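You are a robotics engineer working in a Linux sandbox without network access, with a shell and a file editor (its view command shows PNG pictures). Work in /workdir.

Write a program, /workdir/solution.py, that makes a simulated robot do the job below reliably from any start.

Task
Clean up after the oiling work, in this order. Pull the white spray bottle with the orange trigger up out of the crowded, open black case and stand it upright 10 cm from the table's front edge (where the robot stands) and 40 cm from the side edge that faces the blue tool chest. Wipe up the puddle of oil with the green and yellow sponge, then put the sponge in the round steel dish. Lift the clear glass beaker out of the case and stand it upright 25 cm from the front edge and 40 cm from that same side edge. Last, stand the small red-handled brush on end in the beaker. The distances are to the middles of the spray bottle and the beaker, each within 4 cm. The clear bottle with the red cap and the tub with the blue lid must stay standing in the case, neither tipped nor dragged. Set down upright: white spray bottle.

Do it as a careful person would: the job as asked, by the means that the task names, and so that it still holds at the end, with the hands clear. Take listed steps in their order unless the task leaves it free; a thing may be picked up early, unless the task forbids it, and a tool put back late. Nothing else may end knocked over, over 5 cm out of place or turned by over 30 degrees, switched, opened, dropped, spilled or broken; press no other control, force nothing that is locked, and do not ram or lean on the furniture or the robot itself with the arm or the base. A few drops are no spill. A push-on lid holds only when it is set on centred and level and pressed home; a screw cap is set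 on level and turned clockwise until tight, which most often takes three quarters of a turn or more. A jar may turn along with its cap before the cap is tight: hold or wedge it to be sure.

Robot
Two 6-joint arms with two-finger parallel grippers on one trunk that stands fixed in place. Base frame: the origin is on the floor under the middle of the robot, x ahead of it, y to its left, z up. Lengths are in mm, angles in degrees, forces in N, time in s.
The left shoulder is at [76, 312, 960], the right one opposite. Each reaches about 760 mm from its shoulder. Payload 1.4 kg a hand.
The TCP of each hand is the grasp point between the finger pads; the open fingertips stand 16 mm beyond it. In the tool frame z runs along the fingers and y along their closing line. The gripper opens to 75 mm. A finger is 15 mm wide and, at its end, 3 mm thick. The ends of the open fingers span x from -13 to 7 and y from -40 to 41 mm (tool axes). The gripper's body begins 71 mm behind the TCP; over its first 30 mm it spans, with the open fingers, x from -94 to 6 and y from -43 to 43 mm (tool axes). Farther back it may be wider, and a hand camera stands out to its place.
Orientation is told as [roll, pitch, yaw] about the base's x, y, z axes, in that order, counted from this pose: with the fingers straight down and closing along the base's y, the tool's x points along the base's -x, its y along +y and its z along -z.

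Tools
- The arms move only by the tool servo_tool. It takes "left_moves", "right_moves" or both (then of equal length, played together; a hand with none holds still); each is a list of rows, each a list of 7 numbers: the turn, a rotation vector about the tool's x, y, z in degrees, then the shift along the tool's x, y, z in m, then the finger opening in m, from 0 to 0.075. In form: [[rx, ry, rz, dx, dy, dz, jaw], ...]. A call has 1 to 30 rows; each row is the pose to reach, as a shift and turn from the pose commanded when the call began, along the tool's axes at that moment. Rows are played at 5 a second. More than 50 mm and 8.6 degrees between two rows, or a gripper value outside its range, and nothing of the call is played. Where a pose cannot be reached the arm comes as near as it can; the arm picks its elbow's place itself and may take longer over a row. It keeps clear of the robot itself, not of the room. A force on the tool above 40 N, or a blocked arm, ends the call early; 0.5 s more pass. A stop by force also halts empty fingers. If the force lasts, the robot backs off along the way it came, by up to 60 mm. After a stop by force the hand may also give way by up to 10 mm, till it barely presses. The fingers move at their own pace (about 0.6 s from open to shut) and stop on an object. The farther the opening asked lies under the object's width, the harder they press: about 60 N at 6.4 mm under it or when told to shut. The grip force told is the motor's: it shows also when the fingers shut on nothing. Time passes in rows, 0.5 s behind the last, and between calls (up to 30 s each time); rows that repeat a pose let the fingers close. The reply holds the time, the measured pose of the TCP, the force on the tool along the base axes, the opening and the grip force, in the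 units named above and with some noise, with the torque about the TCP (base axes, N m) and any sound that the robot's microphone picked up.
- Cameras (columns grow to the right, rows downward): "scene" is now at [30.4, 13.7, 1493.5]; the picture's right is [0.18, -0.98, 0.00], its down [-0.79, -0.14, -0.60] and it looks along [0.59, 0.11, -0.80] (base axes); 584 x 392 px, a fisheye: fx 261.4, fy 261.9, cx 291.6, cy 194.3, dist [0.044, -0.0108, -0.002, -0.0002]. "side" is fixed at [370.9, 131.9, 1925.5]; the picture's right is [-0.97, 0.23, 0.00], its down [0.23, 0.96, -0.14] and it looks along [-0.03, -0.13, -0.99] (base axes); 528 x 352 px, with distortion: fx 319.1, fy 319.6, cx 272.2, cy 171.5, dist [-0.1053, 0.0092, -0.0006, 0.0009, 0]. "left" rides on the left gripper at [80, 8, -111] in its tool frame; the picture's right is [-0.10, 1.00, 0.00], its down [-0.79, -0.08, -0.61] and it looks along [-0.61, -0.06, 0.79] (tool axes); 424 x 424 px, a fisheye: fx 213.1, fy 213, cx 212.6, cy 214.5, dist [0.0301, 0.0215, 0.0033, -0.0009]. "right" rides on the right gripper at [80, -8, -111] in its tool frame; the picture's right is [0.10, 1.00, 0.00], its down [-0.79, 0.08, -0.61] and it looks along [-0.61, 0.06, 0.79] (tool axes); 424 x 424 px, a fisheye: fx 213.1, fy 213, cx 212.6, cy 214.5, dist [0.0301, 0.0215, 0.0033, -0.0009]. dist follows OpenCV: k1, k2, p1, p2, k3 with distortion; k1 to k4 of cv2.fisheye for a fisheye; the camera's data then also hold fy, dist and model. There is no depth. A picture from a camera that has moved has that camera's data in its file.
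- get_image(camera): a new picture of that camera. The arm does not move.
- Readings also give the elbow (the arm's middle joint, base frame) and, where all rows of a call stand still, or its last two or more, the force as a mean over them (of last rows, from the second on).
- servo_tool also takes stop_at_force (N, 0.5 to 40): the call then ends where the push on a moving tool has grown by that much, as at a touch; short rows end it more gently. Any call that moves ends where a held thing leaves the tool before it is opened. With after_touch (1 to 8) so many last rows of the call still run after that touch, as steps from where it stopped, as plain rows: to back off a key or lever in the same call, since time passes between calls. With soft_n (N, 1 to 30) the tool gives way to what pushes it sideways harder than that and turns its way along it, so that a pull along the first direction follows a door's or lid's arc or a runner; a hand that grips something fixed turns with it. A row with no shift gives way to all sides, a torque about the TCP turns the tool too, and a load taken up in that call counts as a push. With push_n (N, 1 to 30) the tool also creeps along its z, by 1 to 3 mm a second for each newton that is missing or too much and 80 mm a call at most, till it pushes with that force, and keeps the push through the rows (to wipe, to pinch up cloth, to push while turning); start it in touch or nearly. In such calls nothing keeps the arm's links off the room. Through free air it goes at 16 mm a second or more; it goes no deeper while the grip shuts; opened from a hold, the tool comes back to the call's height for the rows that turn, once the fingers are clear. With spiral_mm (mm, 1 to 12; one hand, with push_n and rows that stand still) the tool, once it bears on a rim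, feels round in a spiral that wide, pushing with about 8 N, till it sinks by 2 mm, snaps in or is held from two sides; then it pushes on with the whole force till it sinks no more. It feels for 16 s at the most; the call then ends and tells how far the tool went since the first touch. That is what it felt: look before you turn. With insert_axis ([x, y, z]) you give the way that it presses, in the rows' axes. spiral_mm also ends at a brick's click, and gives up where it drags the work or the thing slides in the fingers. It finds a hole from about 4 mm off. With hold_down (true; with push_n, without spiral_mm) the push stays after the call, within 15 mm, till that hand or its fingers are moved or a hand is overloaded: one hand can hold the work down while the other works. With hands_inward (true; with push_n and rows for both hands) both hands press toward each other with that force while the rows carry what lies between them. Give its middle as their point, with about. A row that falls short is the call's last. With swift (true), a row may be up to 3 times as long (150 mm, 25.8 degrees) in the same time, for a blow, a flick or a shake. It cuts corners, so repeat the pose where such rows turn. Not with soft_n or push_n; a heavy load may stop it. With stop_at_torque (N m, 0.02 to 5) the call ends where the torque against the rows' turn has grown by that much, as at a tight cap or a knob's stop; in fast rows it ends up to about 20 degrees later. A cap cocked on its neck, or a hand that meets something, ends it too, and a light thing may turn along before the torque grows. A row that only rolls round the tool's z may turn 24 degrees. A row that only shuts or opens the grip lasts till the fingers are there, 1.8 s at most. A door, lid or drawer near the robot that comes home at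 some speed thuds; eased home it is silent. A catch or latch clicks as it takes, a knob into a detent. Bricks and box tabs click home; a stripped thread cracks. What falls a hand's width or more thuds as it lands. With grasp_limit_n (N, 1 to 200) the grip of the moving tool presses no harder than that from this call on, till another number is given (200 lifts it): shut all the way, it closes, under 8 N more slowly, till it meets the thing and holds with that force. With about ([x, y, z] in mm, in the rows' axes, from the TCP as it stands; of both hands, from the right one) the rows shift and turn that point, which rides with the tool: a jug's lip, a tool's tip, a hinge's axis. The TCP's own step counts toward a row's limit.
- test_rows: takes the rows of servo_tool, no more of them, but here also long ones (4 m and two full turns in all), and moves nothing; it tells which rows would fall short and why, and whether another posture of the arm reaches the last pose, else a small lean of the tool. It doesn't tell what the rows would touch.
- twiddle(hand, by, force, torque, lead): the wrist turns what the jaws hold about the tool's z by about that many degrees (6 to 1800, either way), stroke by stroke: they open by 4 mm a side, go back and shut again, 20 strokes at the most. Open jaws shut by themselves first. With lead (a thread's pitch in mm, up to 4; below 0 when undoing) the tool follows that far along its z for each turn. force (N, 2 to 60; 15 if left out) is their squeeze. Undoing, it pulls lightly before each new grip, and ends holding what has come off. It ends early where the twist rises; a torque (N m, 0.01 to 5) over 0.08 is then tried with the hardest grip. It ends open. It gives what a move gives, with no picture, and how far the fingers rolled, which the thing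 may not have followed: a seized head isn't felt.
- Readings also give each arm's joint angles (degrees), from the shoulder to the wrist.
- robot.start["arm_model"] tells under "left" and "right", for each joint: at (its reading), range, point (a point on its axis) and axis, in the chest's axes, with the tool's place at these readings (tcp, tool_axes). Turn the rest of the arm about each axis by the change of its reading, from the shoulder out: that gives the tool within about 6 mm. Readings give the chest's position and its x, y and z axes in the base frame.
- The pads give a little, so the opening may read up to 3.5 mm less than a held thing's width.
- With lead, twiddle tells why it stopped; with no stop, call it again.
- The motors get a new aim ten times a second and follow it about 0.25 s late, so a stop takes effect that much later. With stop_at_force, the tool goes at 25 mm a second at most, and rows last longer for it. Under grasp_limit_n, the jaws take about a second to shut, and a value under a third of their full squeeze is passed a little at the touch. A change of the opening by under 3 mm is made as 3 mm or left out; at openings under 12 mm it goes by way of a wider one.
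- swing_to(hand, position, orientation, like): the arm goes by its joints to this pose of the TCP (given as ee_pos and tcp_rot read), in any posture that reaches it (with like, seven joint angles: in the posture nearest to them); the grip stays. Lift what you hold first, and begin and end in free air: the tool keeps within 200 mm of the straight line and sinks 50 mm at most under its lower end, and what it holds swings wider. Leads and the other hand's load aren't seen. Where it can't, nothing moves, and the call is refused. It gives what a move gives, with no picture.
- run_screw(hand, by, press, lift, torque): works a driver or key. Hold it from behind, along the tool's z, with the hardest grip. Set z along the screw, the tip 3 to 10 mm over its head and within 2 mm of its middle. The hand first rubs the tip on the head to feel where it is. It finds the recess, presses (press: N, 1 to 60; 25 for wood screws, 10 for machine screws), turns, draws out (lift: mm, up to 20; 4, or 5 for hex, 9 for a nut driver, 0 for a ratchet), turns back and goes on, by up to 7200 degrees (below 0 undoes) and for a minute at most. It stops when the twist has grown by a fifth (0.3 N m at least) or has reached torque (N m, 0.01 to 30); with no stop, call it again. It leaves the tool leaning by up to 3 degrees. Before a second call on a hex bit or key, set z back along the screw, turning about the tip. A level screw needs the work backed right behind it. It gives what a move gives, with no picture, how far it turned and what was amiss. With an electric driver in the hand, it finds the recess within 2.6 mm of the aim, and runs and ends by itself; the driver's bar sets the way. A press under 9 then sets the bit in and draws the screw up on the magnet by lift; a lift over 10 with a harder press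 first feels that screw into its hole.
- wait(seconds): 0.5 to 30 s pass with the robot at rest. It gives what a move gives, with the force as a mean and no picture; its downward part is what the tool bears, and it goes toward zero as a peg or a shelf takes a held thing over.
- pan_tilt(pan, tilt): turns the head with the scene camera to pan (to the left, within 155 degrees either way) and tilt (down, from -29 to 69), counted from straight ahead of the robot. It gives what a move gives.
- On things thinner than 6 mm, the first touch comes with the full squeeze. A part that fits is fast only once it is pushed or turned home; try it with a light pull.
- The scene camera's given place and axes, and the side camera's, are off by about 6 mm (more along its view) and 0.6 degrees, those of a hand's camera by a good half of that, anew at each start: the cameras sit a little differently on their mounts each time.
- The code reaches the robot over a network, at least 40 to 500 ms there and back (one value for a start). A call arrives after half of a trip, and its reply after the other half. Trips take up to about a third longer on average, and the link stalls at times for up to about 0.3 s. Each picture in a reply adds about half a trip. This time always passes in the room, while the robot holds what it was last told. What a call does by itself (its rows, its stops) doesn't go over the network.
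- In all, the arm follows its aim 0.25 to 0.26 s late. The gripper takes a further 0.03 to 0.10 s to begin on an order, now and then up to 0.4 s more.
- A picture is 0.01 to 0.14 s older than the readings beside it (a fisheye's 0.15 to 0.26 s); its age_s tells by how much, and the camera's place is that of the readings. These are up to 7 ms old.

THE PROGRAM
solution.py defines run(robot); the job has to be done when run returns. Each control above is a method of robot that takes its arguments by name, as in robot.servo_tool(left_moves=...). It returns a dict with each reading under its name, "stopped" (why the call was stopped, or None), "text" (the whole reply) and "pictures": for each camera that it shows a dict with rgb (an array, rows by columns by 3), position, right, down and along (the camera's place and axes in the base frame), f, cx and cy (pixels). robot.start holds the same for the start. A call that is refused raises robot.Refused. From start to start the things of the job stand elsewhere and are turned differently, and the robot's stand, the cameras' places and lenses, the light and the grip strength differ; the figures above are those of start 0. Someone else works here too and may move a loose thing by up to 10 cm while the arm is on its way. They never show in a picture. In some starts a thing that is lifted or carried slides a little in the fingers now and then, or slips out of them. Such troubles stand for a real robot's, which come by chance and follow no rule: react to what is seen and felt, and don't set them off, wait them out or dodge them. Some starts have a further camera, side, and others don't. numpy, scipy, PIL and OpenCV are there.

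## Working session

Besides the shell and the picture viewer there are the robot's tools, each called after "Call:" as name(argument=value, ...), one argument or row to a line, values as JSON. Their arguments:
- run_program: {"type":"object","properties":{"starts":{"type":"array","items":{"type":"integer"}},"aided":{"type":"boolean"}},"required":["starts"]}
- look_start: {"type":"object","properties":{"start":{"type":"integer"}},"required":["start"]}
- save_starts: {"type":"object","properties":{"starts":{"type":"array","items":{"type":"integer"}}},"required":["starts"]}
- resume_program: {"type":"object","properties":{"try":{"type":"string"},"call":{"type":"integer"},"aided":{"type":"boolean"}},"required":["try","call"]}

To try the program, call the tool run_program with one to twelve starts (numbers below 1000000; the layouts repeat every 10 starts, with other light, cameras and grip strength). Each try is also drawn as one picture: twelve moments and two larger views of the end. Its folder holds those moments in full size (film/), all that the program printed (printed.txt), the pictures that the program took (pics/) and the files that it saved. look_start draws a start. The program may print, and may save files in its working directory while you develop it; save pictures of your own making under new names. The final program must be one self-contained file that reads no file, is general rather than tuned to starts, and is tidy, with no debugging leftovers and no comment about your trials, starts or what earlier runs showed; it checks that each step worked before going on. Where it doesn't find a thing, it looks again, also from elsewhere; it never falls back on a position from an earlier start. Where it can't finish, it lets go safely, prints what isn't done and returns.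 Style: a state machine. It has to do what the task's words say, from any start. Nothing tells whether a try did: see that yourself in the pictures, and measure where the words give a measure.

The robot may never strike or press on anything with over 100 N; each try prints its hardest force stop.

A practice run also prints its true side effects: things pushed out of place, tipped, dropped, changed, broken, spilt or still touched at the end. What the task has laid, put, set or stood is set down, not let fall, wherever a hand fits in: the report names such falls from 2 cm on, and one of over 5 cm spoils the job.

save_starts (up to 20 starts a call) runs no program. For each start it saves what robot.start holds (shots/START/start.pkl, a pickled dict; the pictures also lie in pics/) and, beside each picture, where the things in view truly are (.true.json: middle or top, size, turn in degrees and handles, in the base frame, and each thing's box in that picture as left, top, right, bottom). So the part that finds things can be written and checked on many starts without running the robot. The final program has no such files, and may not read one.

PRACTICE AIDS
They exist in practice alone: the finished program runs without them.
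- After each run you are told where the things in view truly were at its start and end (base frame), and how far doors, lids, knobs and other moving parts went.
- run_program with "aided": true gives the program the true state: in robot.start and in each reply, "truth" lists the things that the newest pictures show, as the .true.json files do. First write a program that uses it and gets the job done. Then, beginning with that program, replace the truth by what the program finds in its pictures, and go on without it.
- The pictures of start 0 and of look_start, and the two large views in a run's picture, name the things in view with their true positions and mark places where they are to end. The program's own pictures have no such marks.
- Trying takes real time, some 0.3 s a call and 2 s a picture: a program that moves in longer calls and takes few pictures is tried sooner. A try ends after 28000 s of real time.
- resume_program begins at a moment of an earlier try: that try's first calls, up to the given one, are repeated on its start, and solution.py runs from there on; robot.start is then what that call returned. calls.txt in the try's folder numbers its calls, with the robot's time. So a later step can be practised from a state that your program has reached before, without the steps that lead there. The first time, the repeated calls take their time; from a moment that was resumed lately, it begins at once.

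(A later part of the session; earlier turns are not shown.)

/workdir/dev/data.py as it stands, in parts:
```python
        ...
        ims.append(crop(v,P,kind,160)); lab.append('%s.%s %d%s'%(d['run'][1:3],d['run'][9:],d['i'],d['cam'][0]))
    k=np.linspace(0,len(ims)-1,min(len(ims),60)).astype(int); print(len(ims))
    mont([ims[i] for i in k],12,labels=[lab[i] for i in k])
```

View /workdir/v/a.png

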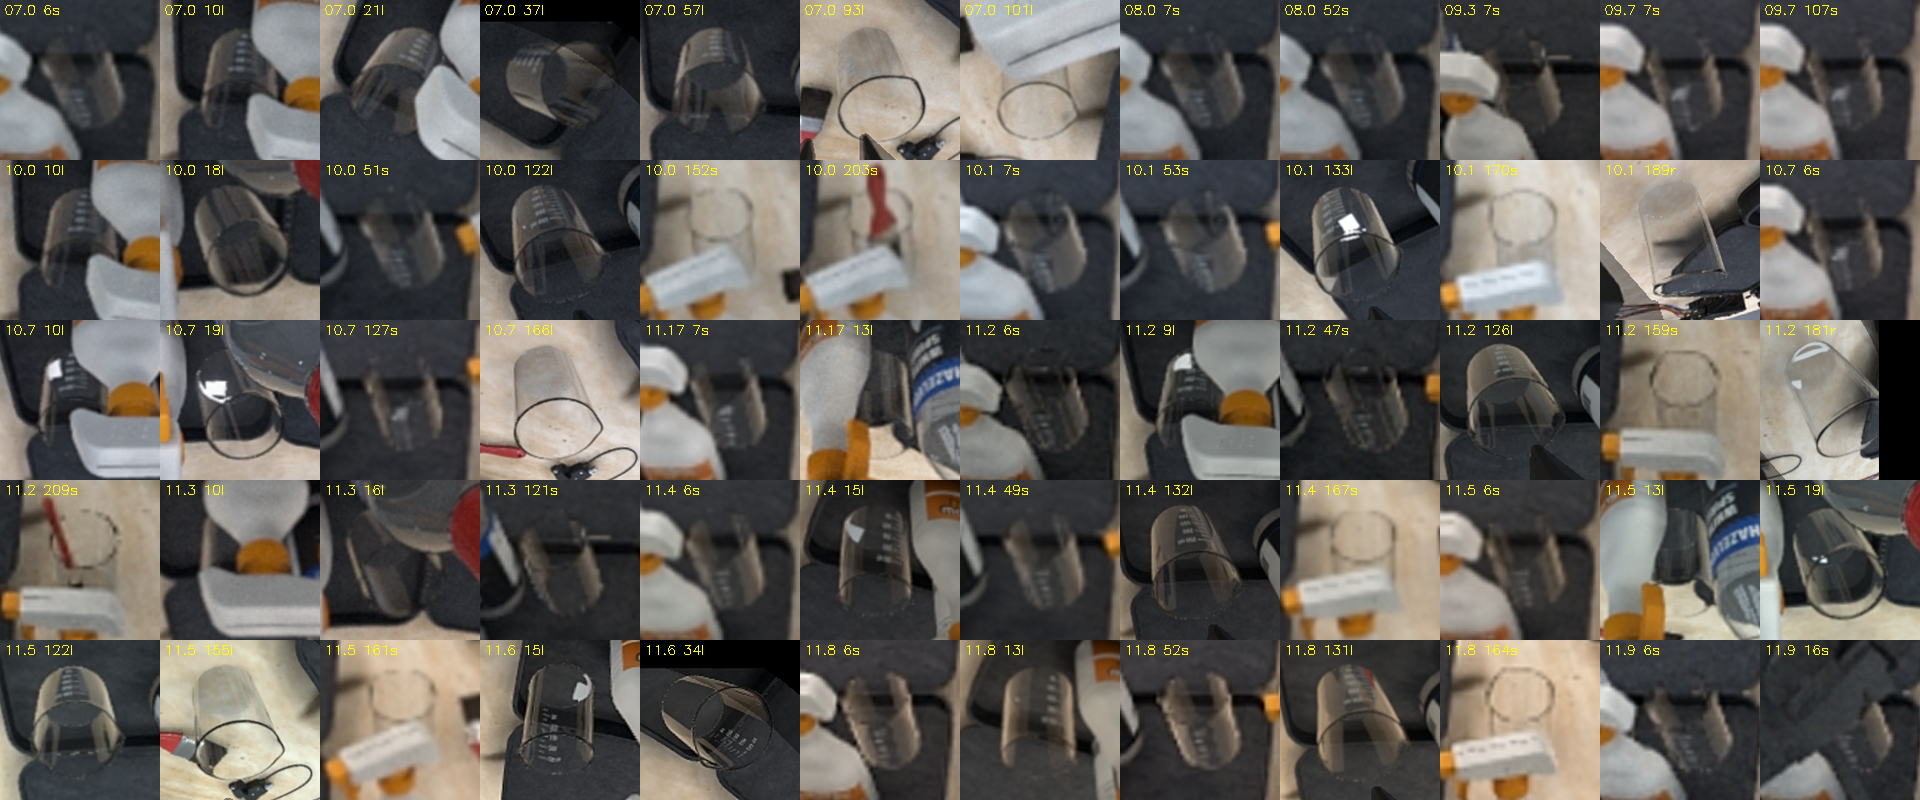

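```bash
cd /workdir/dev && sed -i 's/min(len(ims),60)/min(len(ims),36)/' data.py && python3 data.py 'parts dish' && cp ../v/a.png ../v/b.png && python3 data.py 'degreaser bottle' && python3 -c "
import cv2,numpy as np
cv2.imwrite('/workdir/v/a.png',np.vstack([cv2.imread('/workdir/v/b.png'),cv2.imread('/workdir/v/a.png')]))"
```

```text
261
129
261
178
```

View /workdir/v/a.png

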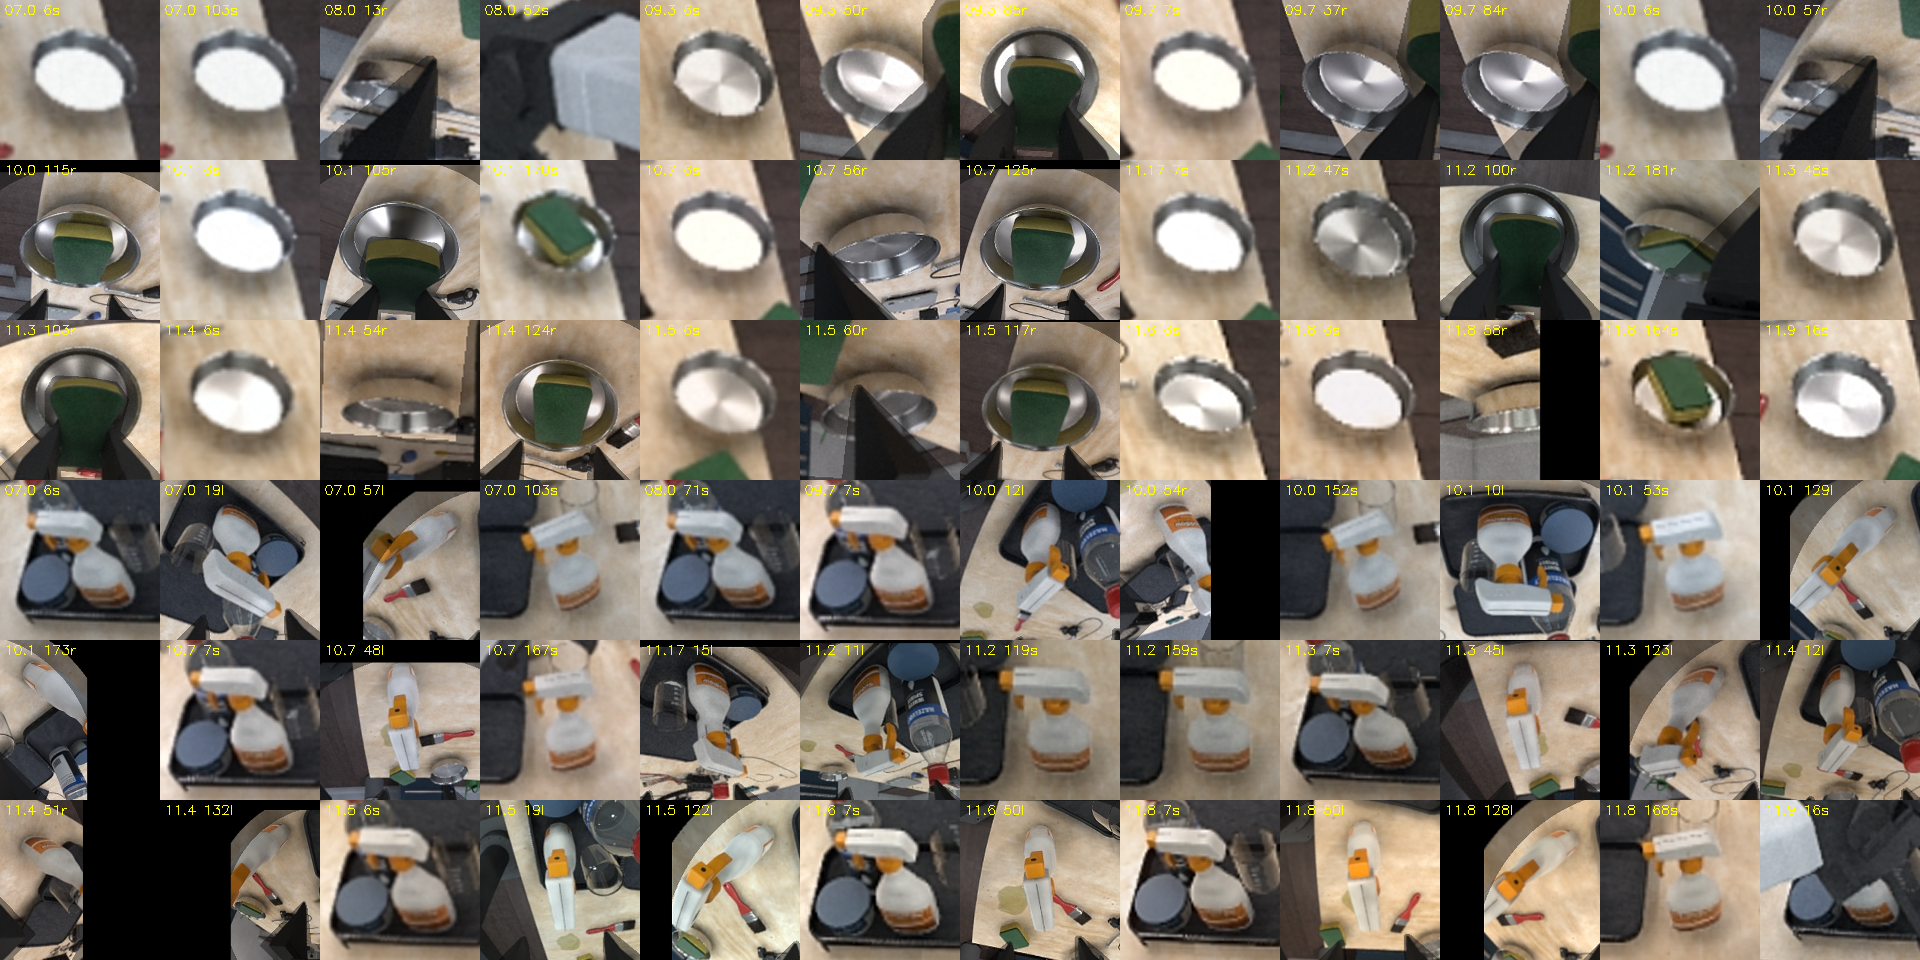

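```bash
cd /workdir && ls -la . src dev && wc -l src/*.py && cat build.sh && cat src/00_head.py src/10_geom.py src/20_view.py
```

```text
.:
total 108
drwxr-xr-x 10 agent agent  4096 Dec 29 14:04 .
drwxr-xr-x 22 root  root   4096 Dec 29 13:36 ..
drwxr-xr-x  2 agent agent  4096 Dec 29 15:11 __pycache__
-rwxr-xr-x  1 agent agent   392 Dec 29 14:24 build.sh
drwxr-xr-x  2 agent agent  4096 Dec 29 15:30 dev
drwxr-xr-x  2 agent agent  4096 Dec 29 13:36 pics
drwxr-xr-x 26 agent agent  4096 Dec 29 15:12 runs
drwxr-xr-x 42 agent agent  4096 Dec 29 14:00 shots
-rw-r--r--  1 agent agent 65184 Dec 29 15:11 solution.py
drwxr-xr-x  2 agent agent  4096 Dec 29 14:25 src
drwxr-xr-x  3 agent agent  4096 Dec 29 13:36 start0
drwxr-xr-x  2 agent agent  4096 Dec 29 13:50 v

dev:
total 128
drwxr-xr-x  2 agent agent 4096 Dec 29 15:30 .
drwxr-xr-x 10 agent agent 4096 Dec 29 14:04 ..
-rw-r--r--  1 agent agent  481 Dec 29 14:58 aid.py
-rw-r--r--  1 agent agent 4192 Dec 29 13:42 base.py
-rw-r--r--  1 agent agent 2848 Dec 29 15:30 data.py
-rw-r--r--  1 agent agent 1119 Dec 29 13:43 e1.py
-rw-r--r--  1 agent agent 1450 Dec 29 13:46 e2.py
-rw-r--r--  1 agent agent  864 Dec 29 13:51 e3.py
-rw-r--r--  1 agent agent 1380 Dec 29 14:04 e4.py
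-rw-r--r--  1 agent agent 1279 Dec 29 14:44 e5.py
-rw-r--r--  1 agent agent 1393 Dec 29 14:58 e6.py
-rw-r--r--  1 agent agent 1506 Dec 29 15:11 events.py
-rw-r--r--  1 agent agent  892 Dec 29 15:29 fake.py
-rw-r--r--  1 agent agent 2348 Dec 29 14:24 lib.py
-rw-r--r--  1 agent agent  867 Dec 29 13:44 mont.py
-rw-r--r--  1 agent agent 5735 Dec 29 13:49 reg0.py
-rw-r--r--  1 agent agent  582 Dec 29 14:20 t_a.py
-rw-r--r--  1 agent agent 1254 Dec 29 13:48 t_col.py
-rw-r--r--  1 agent agent 1015 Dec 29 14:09 t_find.py
-rw-r--r--  1 agent agent 1307 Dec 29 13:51 t_fit.py
-rw-r--r--  1 agent agent 1147 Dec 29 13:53 t_grip.py
-rw-r--r--  1 agent agent  423 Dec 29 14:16 t_layouts.py
-rw-r--r--  1 agent agent  491 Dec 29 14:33 t_oil.py
-rw-r--r--  1 agent agent  755 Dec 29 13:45 t_ortho.py
-rw-r--r--  1 agent agent 1239 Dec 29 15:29 t_plan.py
-rw-r--r--  1 agent agent  412 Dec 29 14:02 t_table.py
-rw-r--r--  1 agent agent 1865 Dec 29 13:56 t_tips.py
-rw-r--r--  1 agent agent  446 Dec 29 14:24 t_tub.py
-rw-r--r--  1 agent agent  676 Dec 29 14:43 trace.py
-rw-r--r--  1 agent agent 1666 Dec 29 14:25 wrap.py

src:
total 84
drwxr-xr-x  2 agent agent  4096 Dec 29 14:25 .
drwxr-xr-x 10 agent agent  4096 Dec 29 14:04 ..
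-rw-r--r--  1 agent agent   630 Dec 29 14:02 00_head.py
-rw-r--r--  1 agent agent  3343 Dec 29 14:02 10_geom.py
-rw-r--r--  1 agent agent 14051 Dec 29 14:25 20_view.py
-rw-r--r--  1 agent agent  9411 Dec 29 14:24 30_things.py
-rw-r--r--  1 agent agent 14285 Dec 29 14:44 40_arm.py
-rw-r--r--  1 agent agent  4975 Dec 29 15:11 50_plan.py
-rw-r--r--  1 agent agent 14949 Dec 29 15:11 60_job.py
   24 src/00_head.py
  105 src/10_geom.py
  277 src/20_view.py
  185 src/30_things.py
  313 src/40_arm.py
   98 src/50_plan.py
  305 src/60_job.py
 1307 total
#!/bin/bash
# build.sh final: the clean program; build.sh <extra files>: with dev lines and the extras
cd /workdir
if [ "$1" = final ]; then for f in src/*.py; do grep -v '#DEV' $f | sed -e :a -e '/^\n*$/{$d;N;ba' -e '}'; printf '\n\n'; done | sed -e :a -e '/^\n*$/{$d;N;ba' -e '}' > solution.py
else cat src/*.py "$@" > solution.py; fi
python3 -m py_compile solution.py && wc -l solution.py
"""Clean up after the oiling work.

Lengths are in mm, angles in degrees, forces in N. A pose is a 4 x 4 matrix. All places are
told in the frame in which the head camera sees the table; each hand camera is tied to that
frame by the wood grain, which also calibrates its arm.
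"""
import enum
import itertools
from dataclasses import dataclass, replace
from functools import cached_property

import cv2
import numpy as np
from scipy.optimize import minimize
from scipy.spatial.transform import Rotation

TABLE_Z = 740.0
UP = np.array([0.0, 0.0, 1.0])


class Trouble(Exception):
    """A step did not work; the text says why."""


# ------------------------------------------------------------------ geometry

def shift(*offset):
    """The pose that only shifts, by x, y, z or by an array of such offsets."""
    offset = np.asarray(offset[0] if len(offset) == 1 else offset, float)
    pose = np.tile(np.eye(4), offset.shape[:-1] + (1, 1))
    pose[..., :3, 3] = offset
    return pose


def turn(*vector):
    """The pose that only turns, by a rotation vector or by an array of them."""
    vector = np.asarray(vector[0] if len(vector) == 1 else vector, float)
    pose = shift(np.zeros_like(vector))
    matrices = Rotation.from_rotvec(vector.reshape(-1, 3), degrees=True).as_matrix()
    pose[..., :3, :3] = matrices.reshape(vector.shape + (3,))
    return pose


def position(pose):
    return pose[..., :3, 3]


def rotation_vector(pose):
    vectors = Rotation.from_matrix(pose[..., :3, :3].reshape(-1, 3, 3)).as_rotvec(degrees=True)
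    return vectors.reshape(pose.shape[:-2] + (3,))


def invert(pose):
    return np.linalg.inv(pose)


def transform(pose, points):
    """Points (n, 3) carried by one pose or by each of many."""
    return np.asarray(points) @ np.swapaxes(pose[..., :3, :3], -1, -2) + pose[..., None, :3, 3]


def raised(pose, height):
    return shift(0, 0, height) @ pose


def nudged(pose, change):
    """The pose turned about its own place by change[:3] and shifted by change[3:]."""
    result = turn(change[..., :3]) @ pose
    result[..., :3, 3] = position(pose) + change[..., 3:]
    return result


def difference(pose, base):
    """The change that nudges base into pose."""
    return np.concatenate([rotation_vector(pose @ invert(base)),
                           position(pose) - position(base)], -1)


def line(start, end, step=30.0, step_angle=6.0):
    """Poses on the straight way from start (left out) to end."""
    change = difference(end, start)
    count = int(max(1, np.ceil(norm(change[3:]) / step), np.ceil(norm(change[:3]) / step_angle)))
    return nudged(np.tile(start, (count, 1, 1)), np.arange(1, count + 1)[:, None] / count * change)


def on_table(x, y, yaw=0.0):
    """The pose of a thing that stands on the table."""
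    x, y, yaw = np.broadcast_arrays(x, y, yaw)
    return shift(np.stack([x, y, np.full(x.shape, TABLE_Z)], -1)) @ turn(yaw[..., None] * UP)


FINGERS_DOWN = turn(0, 180, 0)


def tool_pose(place, yaw=0.0, lean=0.0):
    """Fingers down at a place, closing level; a positive lean points them towards the yaw."""
    return shift(place) @ turn(0, 0, yaw) @ turn(0, -lean, 0) @ FINGERS_DOWN


def yaw_of(pose):
    return np.degrees(np.arctan2(pose[..., 1, 0], pose[..., 0, 0]))


def heading(vector):
    return float(np.degrees(np.arctan2(vector[1], vector[0])))


def wrap(angle, period=360.0):
    return (angle + period / 2) % period - period / 2


def norm(vector):
    return np.linalg.norm(vector, axis=-1)


def grid(*axes):
    """All combinations of the given values, along a new last axis."""
    return np.stack(np.meshgrid(*axes, indexing="ij"), -1).astype(float)


def at_height(places, z):
    return np.concatenate([places, np.full(places.shape[:-1] + (1,), float(z))], -1)


def circle(radius, z, count=24, centre=(0, 0)):
    angles = np.linspace(0, 2 * np.pi, count, endpoint=False)
    return at_height(centre + radius * np.stack([np.cos(angles), np.sin(angles)], -1), z)


# ------------------------------------------------------------------ pictures

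def blur(image, sigma):
    return cv2.GaussianBlur(image, (0, 0), sigma, borderType=cv2.BORDER_REFLECT)


def disc(radius):
    return cv2.getStructuringElement(cv2.MORPH_ELLIPSE, (2 * radius + 1,) * 2)


def sample(image, pixels):
    """The image at any array of (column, row) places; zero outside."""
    flat = np.asarray(pixels, np.float32).reshape(-1, 2)
    padded = np.pad(flat, ((0, -len(flat) % 1024), (0, 0))).reshape(-1, 1024, 2)
    values = cv2.remap(np.asarray(image, np.float32), padded, None, cv2.INTER_LINEAR)
    channels = image.shape[2:]
    return values.reshape((-1,) + channels)[:len(flat)].reshape(pixels.shape[:-1] + channels)


def ramp(value, zero, one):
    """0 at zero, 1 at one, and straight in between."""
    return np.clip((value - zero) / (one - zero), 0, 1)


class View:
    """A fisheye picture with its camera's pose, and its colours relative to the table's wood."""

    def __init__(self, picture):
        self.rgb = picture["rgb"].astype(np.float32)
        self.focal = np.array([picture["f"], picture.get("fy", picture["f"])])
        self.centre = np.array([picture["cx"], picture["cy"]])
        self.distortion = np.asarray(picture.get("dist", np.zeros(4)), float)[:4]
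        axes = np.stack([picture["right"], picture["down"], picture["along"]], 1)
        self.pose = shift(picture["position"]) @ turn(rotation_vector(axes))
        rows, columns = self.rgb.shape[:2]
        self.pixels = grid(np.arange(rows), np.arange(columns))[..., ::-1]
        self.open = (norm(self.pixels - self.centre) < 0.53 * columns).astype(np.float32)

    def _bend(self, angle):
        return 1 + angle ** 2 * np.polyval(self.distortion[::-1], angle ** 2)

    def project(self, points, pose=None):
        pose = self.pose if pose is None else pose
        local = (points - position(pose)) @ pose[:3, :3]
        radius = np.hypot(local[..., 0], local[..., 1]) + 1e-9
        angle = np.minimum(np.arctan2(radius, local[..., 2]), 1.7)
        return local[..., :2] * (angle * self._bend(angle) / radius)[..., None] * self.focal \
            + self.centre

    def rays(self, pixels):
        offset = (pixels - self.centre) / self.focal
        radius = norm(offset) + 1e-9
        angle = radius
        for _ in range(6):
            angle = radius / self._bend(angle)
        local = np.concatenate([offset * (np.sin(angle) / radius)[..., None],
                                np.cos(angle)[..., None]], -1)
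        return local @ self.pose[:3, :3].T

    def at(self, layer, points):
        return sample(layer, self.project(points))

    def hide(self, points):
        """Leave out what a body with these points covers; to be called before layers are read."""
        outline = cv2.convexHull(self.project(points).round().astype(np.int32))
        cv2.fillConvexPoly(self.open, outline, 0)
        cv2.polylines(self.open, [outline], True, 0, 4)

    @cached_property
    def colour(self):
        """The logarithm of each channel over that of the wood."""
        image = blur(self.rgb, 0.6) + 4
        rays = self.rays(self.pixels[::3, ::3])
        reach = (TABLE_Z - self.pose[2, 3]) / np.minimum(rays[..., 2], -1e-3)
        x, y, _ = np.moveaxis(position(self.pose) + rays * reach[..., None], -1, 0)
        near = image[::3, ::3][(x > 200) & (x < 1000) & (abs(y) < 800)]
        near = near if len(near) > 100 else image.reshape(-1, 3)
        grey = near.mean(1)
        return np.log(image / np.median(near[grey > 0.72 * np.percentile(grey, 92)], 0))

    @cached_property
    def layers(self):
        """How much each pixel looks like each material, from 0 to 1."""
        light = self.colour.mean(2)
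        red = self.colour[..., 0] - self.colour[..., 1]
        blue = self.colour[..., 2] - self.colour[..., 1]
        lit = ramp(light, -2.6, -2.0)
        layers = {
            "wood": ramp(light, -0.6, -0.35) * ramp(light, 0.4, 0.25) * ramp(abs(blue), 0.17, 0.11)
            * ramp(abs(red + 0.45 * blue), 0.08, 0.05),
            "green": ramp(red, -0.15, -0.45) * ramp(blue, 0.1, -0.05) * lit,
            "red": ramp(red, 0.15, 0.55) * ramp(blue, -0.25, -0.05) * lit,
            "orange": ramp(red, 0.05, 0.2) * ramp(blue, -0.2, -0.55) * lit,
            "yellow": ramp(red, 0.15, 0.05) * ramp(red, -0.3, -0.15) * ramp(blue, -0.12, -0.3) * lit,
            "blue": ramp(blue - red, 0.29, 0.38) * ramp(blue, 0.1, 0.17) * ramp(light, -1.5, -1.1),
            "grey": ramp(blue - red, 0.06, 0.16) * ramp(blue - red, 0.5, 0.36)
            * ramp(light, -1.3, -0.9),
            "dark": ramp(light, -0.5, -1.2),
        }
        layers["white"] = layers["grey"] * ramp(light, -0.85, -0.5)
        layers["pale"] = np.maximum(layers["grey"], layers["orange"])
        layers["steel"] = ramp(blue - red, 0.08, 0.16) * ramp(blue - red, 0.5, 0.36) \
            * ramp(light, -1.5, -1.1)
        return {name: (layer * self.open).astype(np.float32) for name, layer in layers.items()}

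    @cached_property
    def edges(self):
        """The structure tensor of the brightness."""
        down, right = np.gradient(np.log(blur(self.rgb.mean(2), 0.7) + 25))
        return blur(np.dstack([right * right, right * down, down * down]), 1.0)

    def fingertip(self, expected):
        """The pixel of the fingertip near the expected one, if it stands out clearly."""
        zoom = 4
        steps = np.arange(-16, 16, 1 / zoom)
        light = sample(self.colour.mean(2), expected + grid(steps, steps)[..., ::-1])
        dark = light < -0.51
        labels = cv2.connectedComponents(dark.astype(np.uint8))[1]
        finger = dark & (labels == np.bincount(labels[-1][dark[-1]], minlength=2).argmax())
        top = finger.any(1).argmax()
        if not 4 * zoom < top < len(steps) - 4 * zoom:
            return None
        beyond = light[top - 4 * zoom:top - zoom][:, finger[top + zoom]]
        if not 2 < finger[top + 3 * zoom].sum() / zoom < 7.5 or np.median(beyond) < -0.29:
            return None
        return expected + [steps[finger[top + 2 * zoom]].mean(), steps[top]]


def band_pass(values, mask, fine, wide):
    """The detail between two widths inside a mask, and the weight that it deserves."""
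    mask = mask.astype(np.float32)
    near, far = blur(mask, fine), blur(mask, wide)
    detail = blur(values * mask, fine) / (near + 1e-3) - blur(values * mask, wide) / (far + 1e-3)
    return detail, np.clip(2 * near - 1, 0, 1) * mask


def fit_line(points, direction, within):
    """The point and direction of the line, near a direction, that most of the points lie on."""
    best = np.empty((0, 2))
    for angle in np.radians(np.arange(-within, within + 0.1, 0.25) + direction):
        across = points @ [-np.sin(angle), np.cos(angle)]
        order = np.sort(across)
        counts = np.searchsorted(order, order + 5) - np.arange(len(order))
        if counts.max() > len(best):
            best = points[abs(across - order[counts.argmax()] - 2.5) <= 2.5]
    if len(best) < 60:
        raise Trouble("an edge of the table is not in sight")
    return best.mean(0), np.linalg.svd(best - best.mean(0), full_matrices=False)[2][0]


class Table:
    """The table top as the head camera sees it: its corner, its edges and its grain."""

    STEP = 2.5
    CELLS = at_height(grid(np.arange(100, 1100, STEP), np.arange(-750, 950, STEP)), TABLE_Z)
    COARSE, FINE = (2.8, 12.0), (1.2, 5.6)

    def __init__(self, views):
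        self.grain = np.mean([view.at(self._grain(view), self.CELLS) for view in views], 0)
        wood = np.mean([view.at(view.layers["wood"], self.CELLS) for view in views], 0) > 0.6
        opened = cv2.morphologyEx(wood.astype(np.uint8), cv2.MORPH_OPEN, disc(2))
        count, labels, stats, _ = cv2.connectedComponentsWithStats(opened)
        if count < 2 or stats[1:, 4].max() * self.STEP ** 2 < 2e5:
            raise Trouble("the table is not in sight")
        top = labels == 1 + stats[1:, 4].argmax()
        front, along_front = fit_line(self._edge(top, 0), 90, 35)
        yaw = wrap(heading(along_front) - 90, 180)
        side, along_side = fit_line(self._edge(top, 1), yaw, 2)
        reach = np.linalg.solve(np.stack([along_front, -along_side], 1), side - front)[0]
        # x runs inwards from the front edge, y inwards from the edge beside the tool chest.
        self.corner = on_table(*(front + reach * along_front), yaw)
        self.inside = transform(invert(self.corner), self.CELLS)[..., :2].min(-1)
        if (top & (self.inside < -20)).sum() > 400:
            raise Trouble("an edge of the table is hidden")
        self.wood = cv2.erode((wood & (self.inside > 0)).astype(np.uint8), disc(2)) > 0
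        places = grid(np.arange(0, 560, 4), np.arange(0, 900, 4)).reshape(-1, 2)
        self.places = transform(self.corner, at_height(places, 0))[:, :2]

    @staticmethod
    def _grain(view):
        return 0.4 * view.colour[..., 1] + 0.6 * view.colour[..., 2]

    def _edge(self, top, axis):
        """The places where the top begins along an axis: the innermost steep fall of light."""
        light = np.moveaxis(np.exp(self.grain), axis, 0)
        top, cells = np.moveaxis(top, axis, 0), np.moveaxis(self.CELLS, axis, 0)
        points = []
        for column, first in enumerate(top.argmax(0)):
            if 6 < first < len(top) - 30 and top[first:first + 16, column].all():
                profile = light[first - 5:first + 16, column]
                level = np.median(profile[-5:])
                below = np.flatnonzero(profile[:-5] < 0.8 * level)
                if len(below):
                    last = below[-1]
                    part = ramp(0.8 * level, profile[last], profile[last + 1] + 1e-6)
                    place = cells[first - 5 + last, column, :2].copy()
                    place[axis] += (part - 0.4) * self.STEP
                    points.append(place)
        if len(points) < 60:
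            raise Trouble("an edge of the table is not in sight")
        return np.array(points)

    def spot(self, from_front, from_side):
        return transform(self.corner, [[from_front, from_side, 0]])[0, :2]

    def from_edges(self, place):
        """The distances of a place from the front edge and from the side edge."""
        return transform(invert(self.corner), at_height(np.atleast_2d(place), TABLE_Z))[:, :2]

    def _cell(self, places):
        return ((places[..., :2] - self.CELLS[0, 0, :2]) / self.STEP)[..., ::-1]

    def register(self, view, search):
        """The camera pose under which the view's grain lies on the table's, and how sure that is.

        With search, turns of several degrees are tried first. Returns None without a good match.
        """
        reach = norm(self.CELLS[..., :2] - position(view.pose)[:2])
        steep = reach < 2.3 * (view.pose[2, 3] - TABLE_Z)
        rows, columns = np.nonzero(steep & self.wood)
        if len(rows) < 1500:
            return None
        window = np.s_[rows.min():rows.max() + 1, columns.min():columns.max() + 1]
        cells, usable, reference = self.CELLS[window], (steep & self.wood)[window], self.grain[window]
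        wood = cv2.erode((view.layers["wood"] > 0.5).astype(np.uint8), disc(2))
        image = np.dstack([blur(self._grain(view), 0.8), wood])

        def laid_flat(pose, widths):
            seen = sample(image, view.project(cells, pose))
            return band_pass(seen[..., 0], usable & (seen[..., 1] > 0.9), *widths)

        pose = view.pose
        if search:
            pose = self._search_turn(pose, cells, *laid_flat(pose, self.COARSE))
        prior = np.diag([1 / 5.0 ** 2] * 3 + [1 / 25.0 ** 2] * 3)
        for widths in [self.COARSE] * 4 + [self.FINE] * 6:
            seen, weight = laid_flat(pose, widths)
            used = weight > 0.3
            if used.sum() < 1200:
                return None
            known = band_pass(reference, weight > 0, *widths)[0]
            seen *= known[used].std() / (seen[used].std() + 1e-9)
            slope = np.stack(np.gradient((seen + known) / 2, self.STEP), -1)[used]
            rays = cells[used] - position(pose)
            slope = np.column_stack([slope, -(slope * rays[:, :2]).sum(1) / rays[:, 2]])
            jacobian = np.hstack([np.radians(np.cross(rays, slope)), slope])
            miss = (seen - known)[used]
            scale = 1.48 * np.median(abs(miss)) + 1e-6
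            trust = weight[used] / (1 + (miss / 2 / scale) ** 2) ** 2 / (3.5 * widths[0] * scale) ** 2
            information = jacobian.T * trust @ jacobian + prior
            pull = jacobian.T * trust @ miss - prior @ difference(pose, view.pose)
            step = 1.3 * np.linalg.solve(information, pull)
            pose = nudged(pose, step)
        match = np.corrcoef(np.clip(seen[used], -0.04, 0.04), np.clip(known[used], -0.04, 0.04))[0, 1]
        view.match = match, abs(step).max(), used.sum() #DEV
        return (pose, np.linalg.inv(information)) if match > 0.55 and abs(step).max() < 0.6 else None

    def _search_turn(self, pose, cells, seen, weight):
        """The turn of the camera, in coarse steps, under which the grain matches best."""
        chosen = np.flatnonzero(weight > 0.5)
        if len(chosen) < 500:
            return pose
        chosen = chosen[::max(1, len(chosen) // 1200)]
        values = np.clip(seen.ravel()[chosen], -0.04, 0.04)
        rays = cells.reshape(-1, 3)[chosen] - position(pose)
        steps = np.arange(-7.5, 7.6, 1.25)
        turns = grid(steps, steps, steps).reshape(-1, 3)
        pivot = transform(pose, [[0, 0, 135]])[0]
        poses = shift(pivot) @ turn(turns) @ shift(-pivot) @ pose
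        rays = transform(turn(turns), rays)
        origins = position(poses)[:, None]
        places = origins + rays * ((TABLE_Z - origins[..., 2]) / rays[..., 2])[..., None]
        known, known_weight = band_pass(self.grain, self.wood, *self.COARSE)
        known = sample(np.clip(known, -0.04, 0.04) * known_weight, self._cell(places))
        return poses[np.argmax(known @ values / (norm(known) + 1e-3))]
```

```bash
cd /workdir && cat src/30_things.py
```

```text
# ------------------------------------------------------------------ things

def patch(xs, ys, zs):
    return grid(*map(np.atleast_1d, (xs, ys, zs))).reshape(-1, 3)


def frame(half_x, half_y, z, corner=8, centre=(0, 0)):
    """Points along the straight parts of a rectangle's outline."""
    xs = np.linspace(corner - half_x, half_x - corner, 7)
    ys = np.linspace(corner - half_y, half_y - corner, 7)
    return np.vstack([patch(xs, [-half_y, half_y], z), patch([-half_x, half_x], ys, z)]) + [*centre, 0]


def flanks(profile, z, margin):
    """Points along both sides of a flat shape that is given as (x, half width)."""
    return np.array([(x, side * (half + margin), z) for x, half in profile for side in (-1, 1)])


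@dataclass(frozen=True, eq=False)
class Kind:
    """What a thing looks like and what room it takes, in its own frame on the table.

    colours: (layer, points, weight); a negative weight asks for the layer's absence. The first
    point of all is the one by which candidates are sought. rings: (radius, z, weight) of round
    outlines. solids: upright prisms (x, y, half x, half y, corner radius, bottom, top). period:
    the turn after which it looks the same, 0 if it is round.
    """
    name: str
    solids: tuple
    colours: tuple = ()
    rings: tuple = ()
    walls: float = 0.0
    period: float = 0.0
    enough: float = 0.7

    @cached_property
    def hull(self):
        """Points on its surface."""
        points = []
        for x, y, half_x, half_y, radius, bottom, top in self.solids:
            for z in np.linspace(bottom, top, 2 + (top - bottom) // 45):
                ring = circle(radius, z, 12)
                points.append(ring + [x, y, 0]
                              + np.sign(ring.round(3)) * [half_x - radius, half_y - radius, 0])
        return np.vstack(points)


HANDLE_PROFILE = ((-74, 9), (-64, 12), (-52, 11), (-38, 9), (-24, 8), (-10, 11), (0, 16), (8, 18))
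BRISTLE_PROFILE = ((46, 20), (56, 20), (66, 20), (76, 20))

SPRAY = Kind(
    "spray bottle", period=360, enough=0.62,
    solids=((0, 0, 42, 26, 22, 0, 105), (0, 0, 30, 20, 18, 105, 150), (9, 0, 49, 12, 4, 150, 225)),
    colours=(("white", patch([8, -22, -7, 23, 40], [0, -10, 10], 223), 3),
             ("white", patch([-30, -10, 15, 42], [-11, 11], 204), 2),
             ("white", patch(-36, [-9, 0, 9], [190, 205]), 1),
             ("orange", patch([50, 56], [-6, 0, 6], 222), 2),
             ("pale", np.vstack([circle(1, 0, 10) * [38, 22, 0] + [0, 0, z] for z in (25, 85)]), 1.5),
             ("pale", circle(14, 172, 8), 1)))
SPONGE = Kind(
    "sponge", period=180, solids=((0, 0, 48, 33, 8, 0, 32),),
    colours=(("green", patch([0, -25, 25], [0, -15, 15], 31), 1),
             ("green", frame(45, 29.5, 31), 2), ("green", frame(51, 35.5, 31), -2)))
BRUSH = Kind(
    "brush", period=360, enough=0.66, solids=((-41, 0, 41, 12, 8, 0, 13), (41, 0, 42, 20, 3, 0, 13)),
    colours=(("red", patch([-35, -78, -60, -20, -5, 9], 0, 10), 2),
             ("red", flanks(HANDLE_PROFILE, 8, -3), 2), ("red", flanks(HANDLE_PROFILE, 8, 4), -1.5),
             ("red", np.vstack([patch(17, [-10, 0, 10], 11), patch(-87, [-3, 3], 7)]), -1),
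             ("dark", np.vstack([flanks(BRISTLE_PROFILE, 9, -3), patch([46, 79], [-8, 8], 9)]), 2),
             ("dark", np.vstack([flanks(BRISTLE_PROFILE, 6, 6), patch(89, [-8, 8], 6)]), -1)))
DISH = Kind(
    "dish", enough=0.6, solids=((0, 0, 75, 75, 75, 0, 42),), rings=((74, 42, 2),),
    colours=(("steel", np.vstack([circle(20, 42, 6), circle(45, 42, 12)]), 1),
             ("steel", circle(69, 42), 2), ("steel", circle(83, 42), -1.5)))
BEAKER = Kind(
    "beaker", enough=0.3, solids=((0, 0, 36, 36, 36, 0, 95),),
    rings=((34.5, 94, 3), (32, 3, 1.5)), walls=2)
BOTTLE = Kind(
    "clear bottle", enough=0.75, solids=((0, 0, 39, 39, 39, 0, 190), (0, 0, 22, 22, 22, 190, 247)),
    colours=(("red", circle(5, 246, 3), 1), ("red", np.vstack([circle(15, 245), circle(15, 227)]), 2),
             ("red", circle(34, 237), -1)))
TUB = Kind(
    "tub", solids=((0, 0, 43, 43, 43, 0, 50),),
    colours=(("blue", circle(15, 49, 5), 1), ("blue", circle(39, 49), 2), ("blue", circle(50, 49), -1)))
CASE = Kind(
    "case", period=360, enough=0.7,
    solids=((0, 0, 92, 142, 28, 0, 28), (135, 0, 45, 142, 10, 0, 40), (225, 0, 47, 142, 28, 0, 52)),
    colours=(("dark", patch([200, 130, 250], [0, -100, 100], 40), 1),
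             ("dark", np.vstack([frame(84, 135, 26, 30), frame(82, 135, 40, 30, (183, 0))]), 2),
             ("dark", np.vstack([patch(np.linspace(-60, 240, 9), [-150, 150], 28),
                                 patch([-112, 282], np.linspace(-100, 100, 6), 36)]), -2)))


@dataclass(frozen=True, eq=False)
class Thing:
    kind: Kind
    pose: np.ndarray
    score: float = 1.0

    @property
    def place(self):
        return position(self.pose)[:2]

    def distance(self, points):
        """How far points lie outside the thing."""
        local = (points - position(self.pose)) @ self.pose[:3, :3]
        distances = []
        for x, y, half_x, half_y, radius, bottom, top in self.kind.solids:
            beside = abs(local[..., :2] - [x, y]) - [half_x - radius, half_y - radius]
            beside = norm(np.maximum(beside, 0)) + np.minimum(beside.max(-1), 0) - radius
            above = np.maximum(local[..., 2] - top, bottom - local[..., 2])
            distances.append(np.hypot(np.maximum(beside, 0), np.maximum(above, 0))
                             + np.minimum(np.maximum(beside, above), 0))
        return np.min(distances, 0)


def outline_strength(view, points, tangents):
    """How clearly an edge runs through each point along its tangent, and whether it is in sight."""
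    pixels = view.project(points)
    along = view.project(points + tangents) - pixels
    u, v = np.moveaxis(along / (norm(along)[..., None] + 1e-9), -1, 0)
    uu, uv, vv = np.moveaxis(sample(view.edges, pixels), -1, 0)
    across = np.sqrt(np.maximum(uu * v * v - 2 * uv * u * v + vv * u * u, 0))
    lengthwise = np.sqrt(np.maximum(uu * u * u + 2 * uv * u * v + vv * v * v, 0))
    strength = np.maximum(across - lengthwise, 0)
    return strength / (strength + 0.012 + lengthwise), sample(view.open, pixels)


def likeness(kind, view, poses):
    """How well a view fits a thing of this kind at each of the poses, from 0 to 1."""
    parts = []
    for layer, points, weight in kind.colours:
        pixels = view.project(transform(poses, points))
        seen, visible = sample(view.layers[layer], pixels), sample(view.open, pixels)
        parts.append((seen if weight > 0 else visible - seen, visible, abs(weight)))
    for radius, z, weight in kind.rings:
        ring = circle(radius, z, 32)
        tangents = np.cross(UP, ring) / radius
        strength, visible = outline_strength(view, transform(poses, ring), tangents)
        parts.append((strength * visible, visible, weight))
    if kind.walls:
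        radius, top, _ = kind.rings[0]
        sight = (position(poses) - position(view.pose)) * [1, 1, 0]
        sine = np.minimum(radius / norm(sight), 1)[:, None]
        sight /= norm(sight)[:, None]
        beside = np.cross(UP, sight) * np.sqrt(1 - sine ** 2)
        feet = position(poses)[:, None] + (radius - 1) * np.stack([beside - sight * sine,
                                                                   -beside - sight * sine], 1)
        points = feet[:, :, None] + np.linspace(10, top - 8, 8)[:, None] * UP
        strength, visible = outline_strength(view, points.reshape(len(poses), -1, 3), UP)
        parts.append((strength * visible, visible, kind.walls))
    total = sum(weight * seen.mean(-1) for seen, _, weight in parts)
    in_sight = sum(weight * visible.mean(-1) for _, visible, weight in parts)
    return total / np.maximum(in_sight, 0.8 * sum(weight for *_, weight in parts))


def locate(kind, views, places, floor=0.0):
    """The thing of this kind that fits the views best at one of the places, however poorly."""
    def rate(states):
        poses = raised(on_table(*states.T), floor)
        return np.mean([likeness(kind, view, poses) for view in views], 0)

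    if kind.colours:
        layer, points, _ = kind.colours[0]
        spots = at_height(places, TABLE_Z + floor + points[0, 2])
        hints = np.mean([view.at(view.layers[layer], spots) for view in views], 0)
        places = places[np.argsort(-hints)[:max(40, (hints > 0.5).sum())]]
        places = places[::max(1, len(places) * int(max(1, kind.period / 10)) // 12000)]
    yaws = np.arange(0, kind.period or 1, 10)
    states = np.hstack([np.repeat(places, len(yaws), 0), np.tile(yaws, len(places))[:, None]])
    if kind.period:
        states[:, :2] -= transform(turn(states[:, 2:] * UP), points[:1])[:, 0, :2]
    scores = np.concatenate([rate(part) for part in np.array_split(states, 1 + len(states) // 4000)])
    moves = grid([0, -1, 1], [0, -1, 1], [0, -1, 1] if kind.period else [0]).reshape(-1, 3)
    found = []
    for _ in range(4):
        state = states[scores.argmax()]
        scores[(norm(states[:, :2] - state[:2]) < 15) & (abs(wrap(states[:, 2] - state[2])) < 30)] = -1
        for step in (3, 3, 3, 1.5, 1.5, 0.7, 0.7, 0.35):
            nearby = rate(state + step * moves)
            state = state + step * moves[nearby.argmax()]
        found.append(Thing(kind, raised(on_table(*state), floor), nearby.max()))
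    return max(found, key=lambda thing: thing.score)
```

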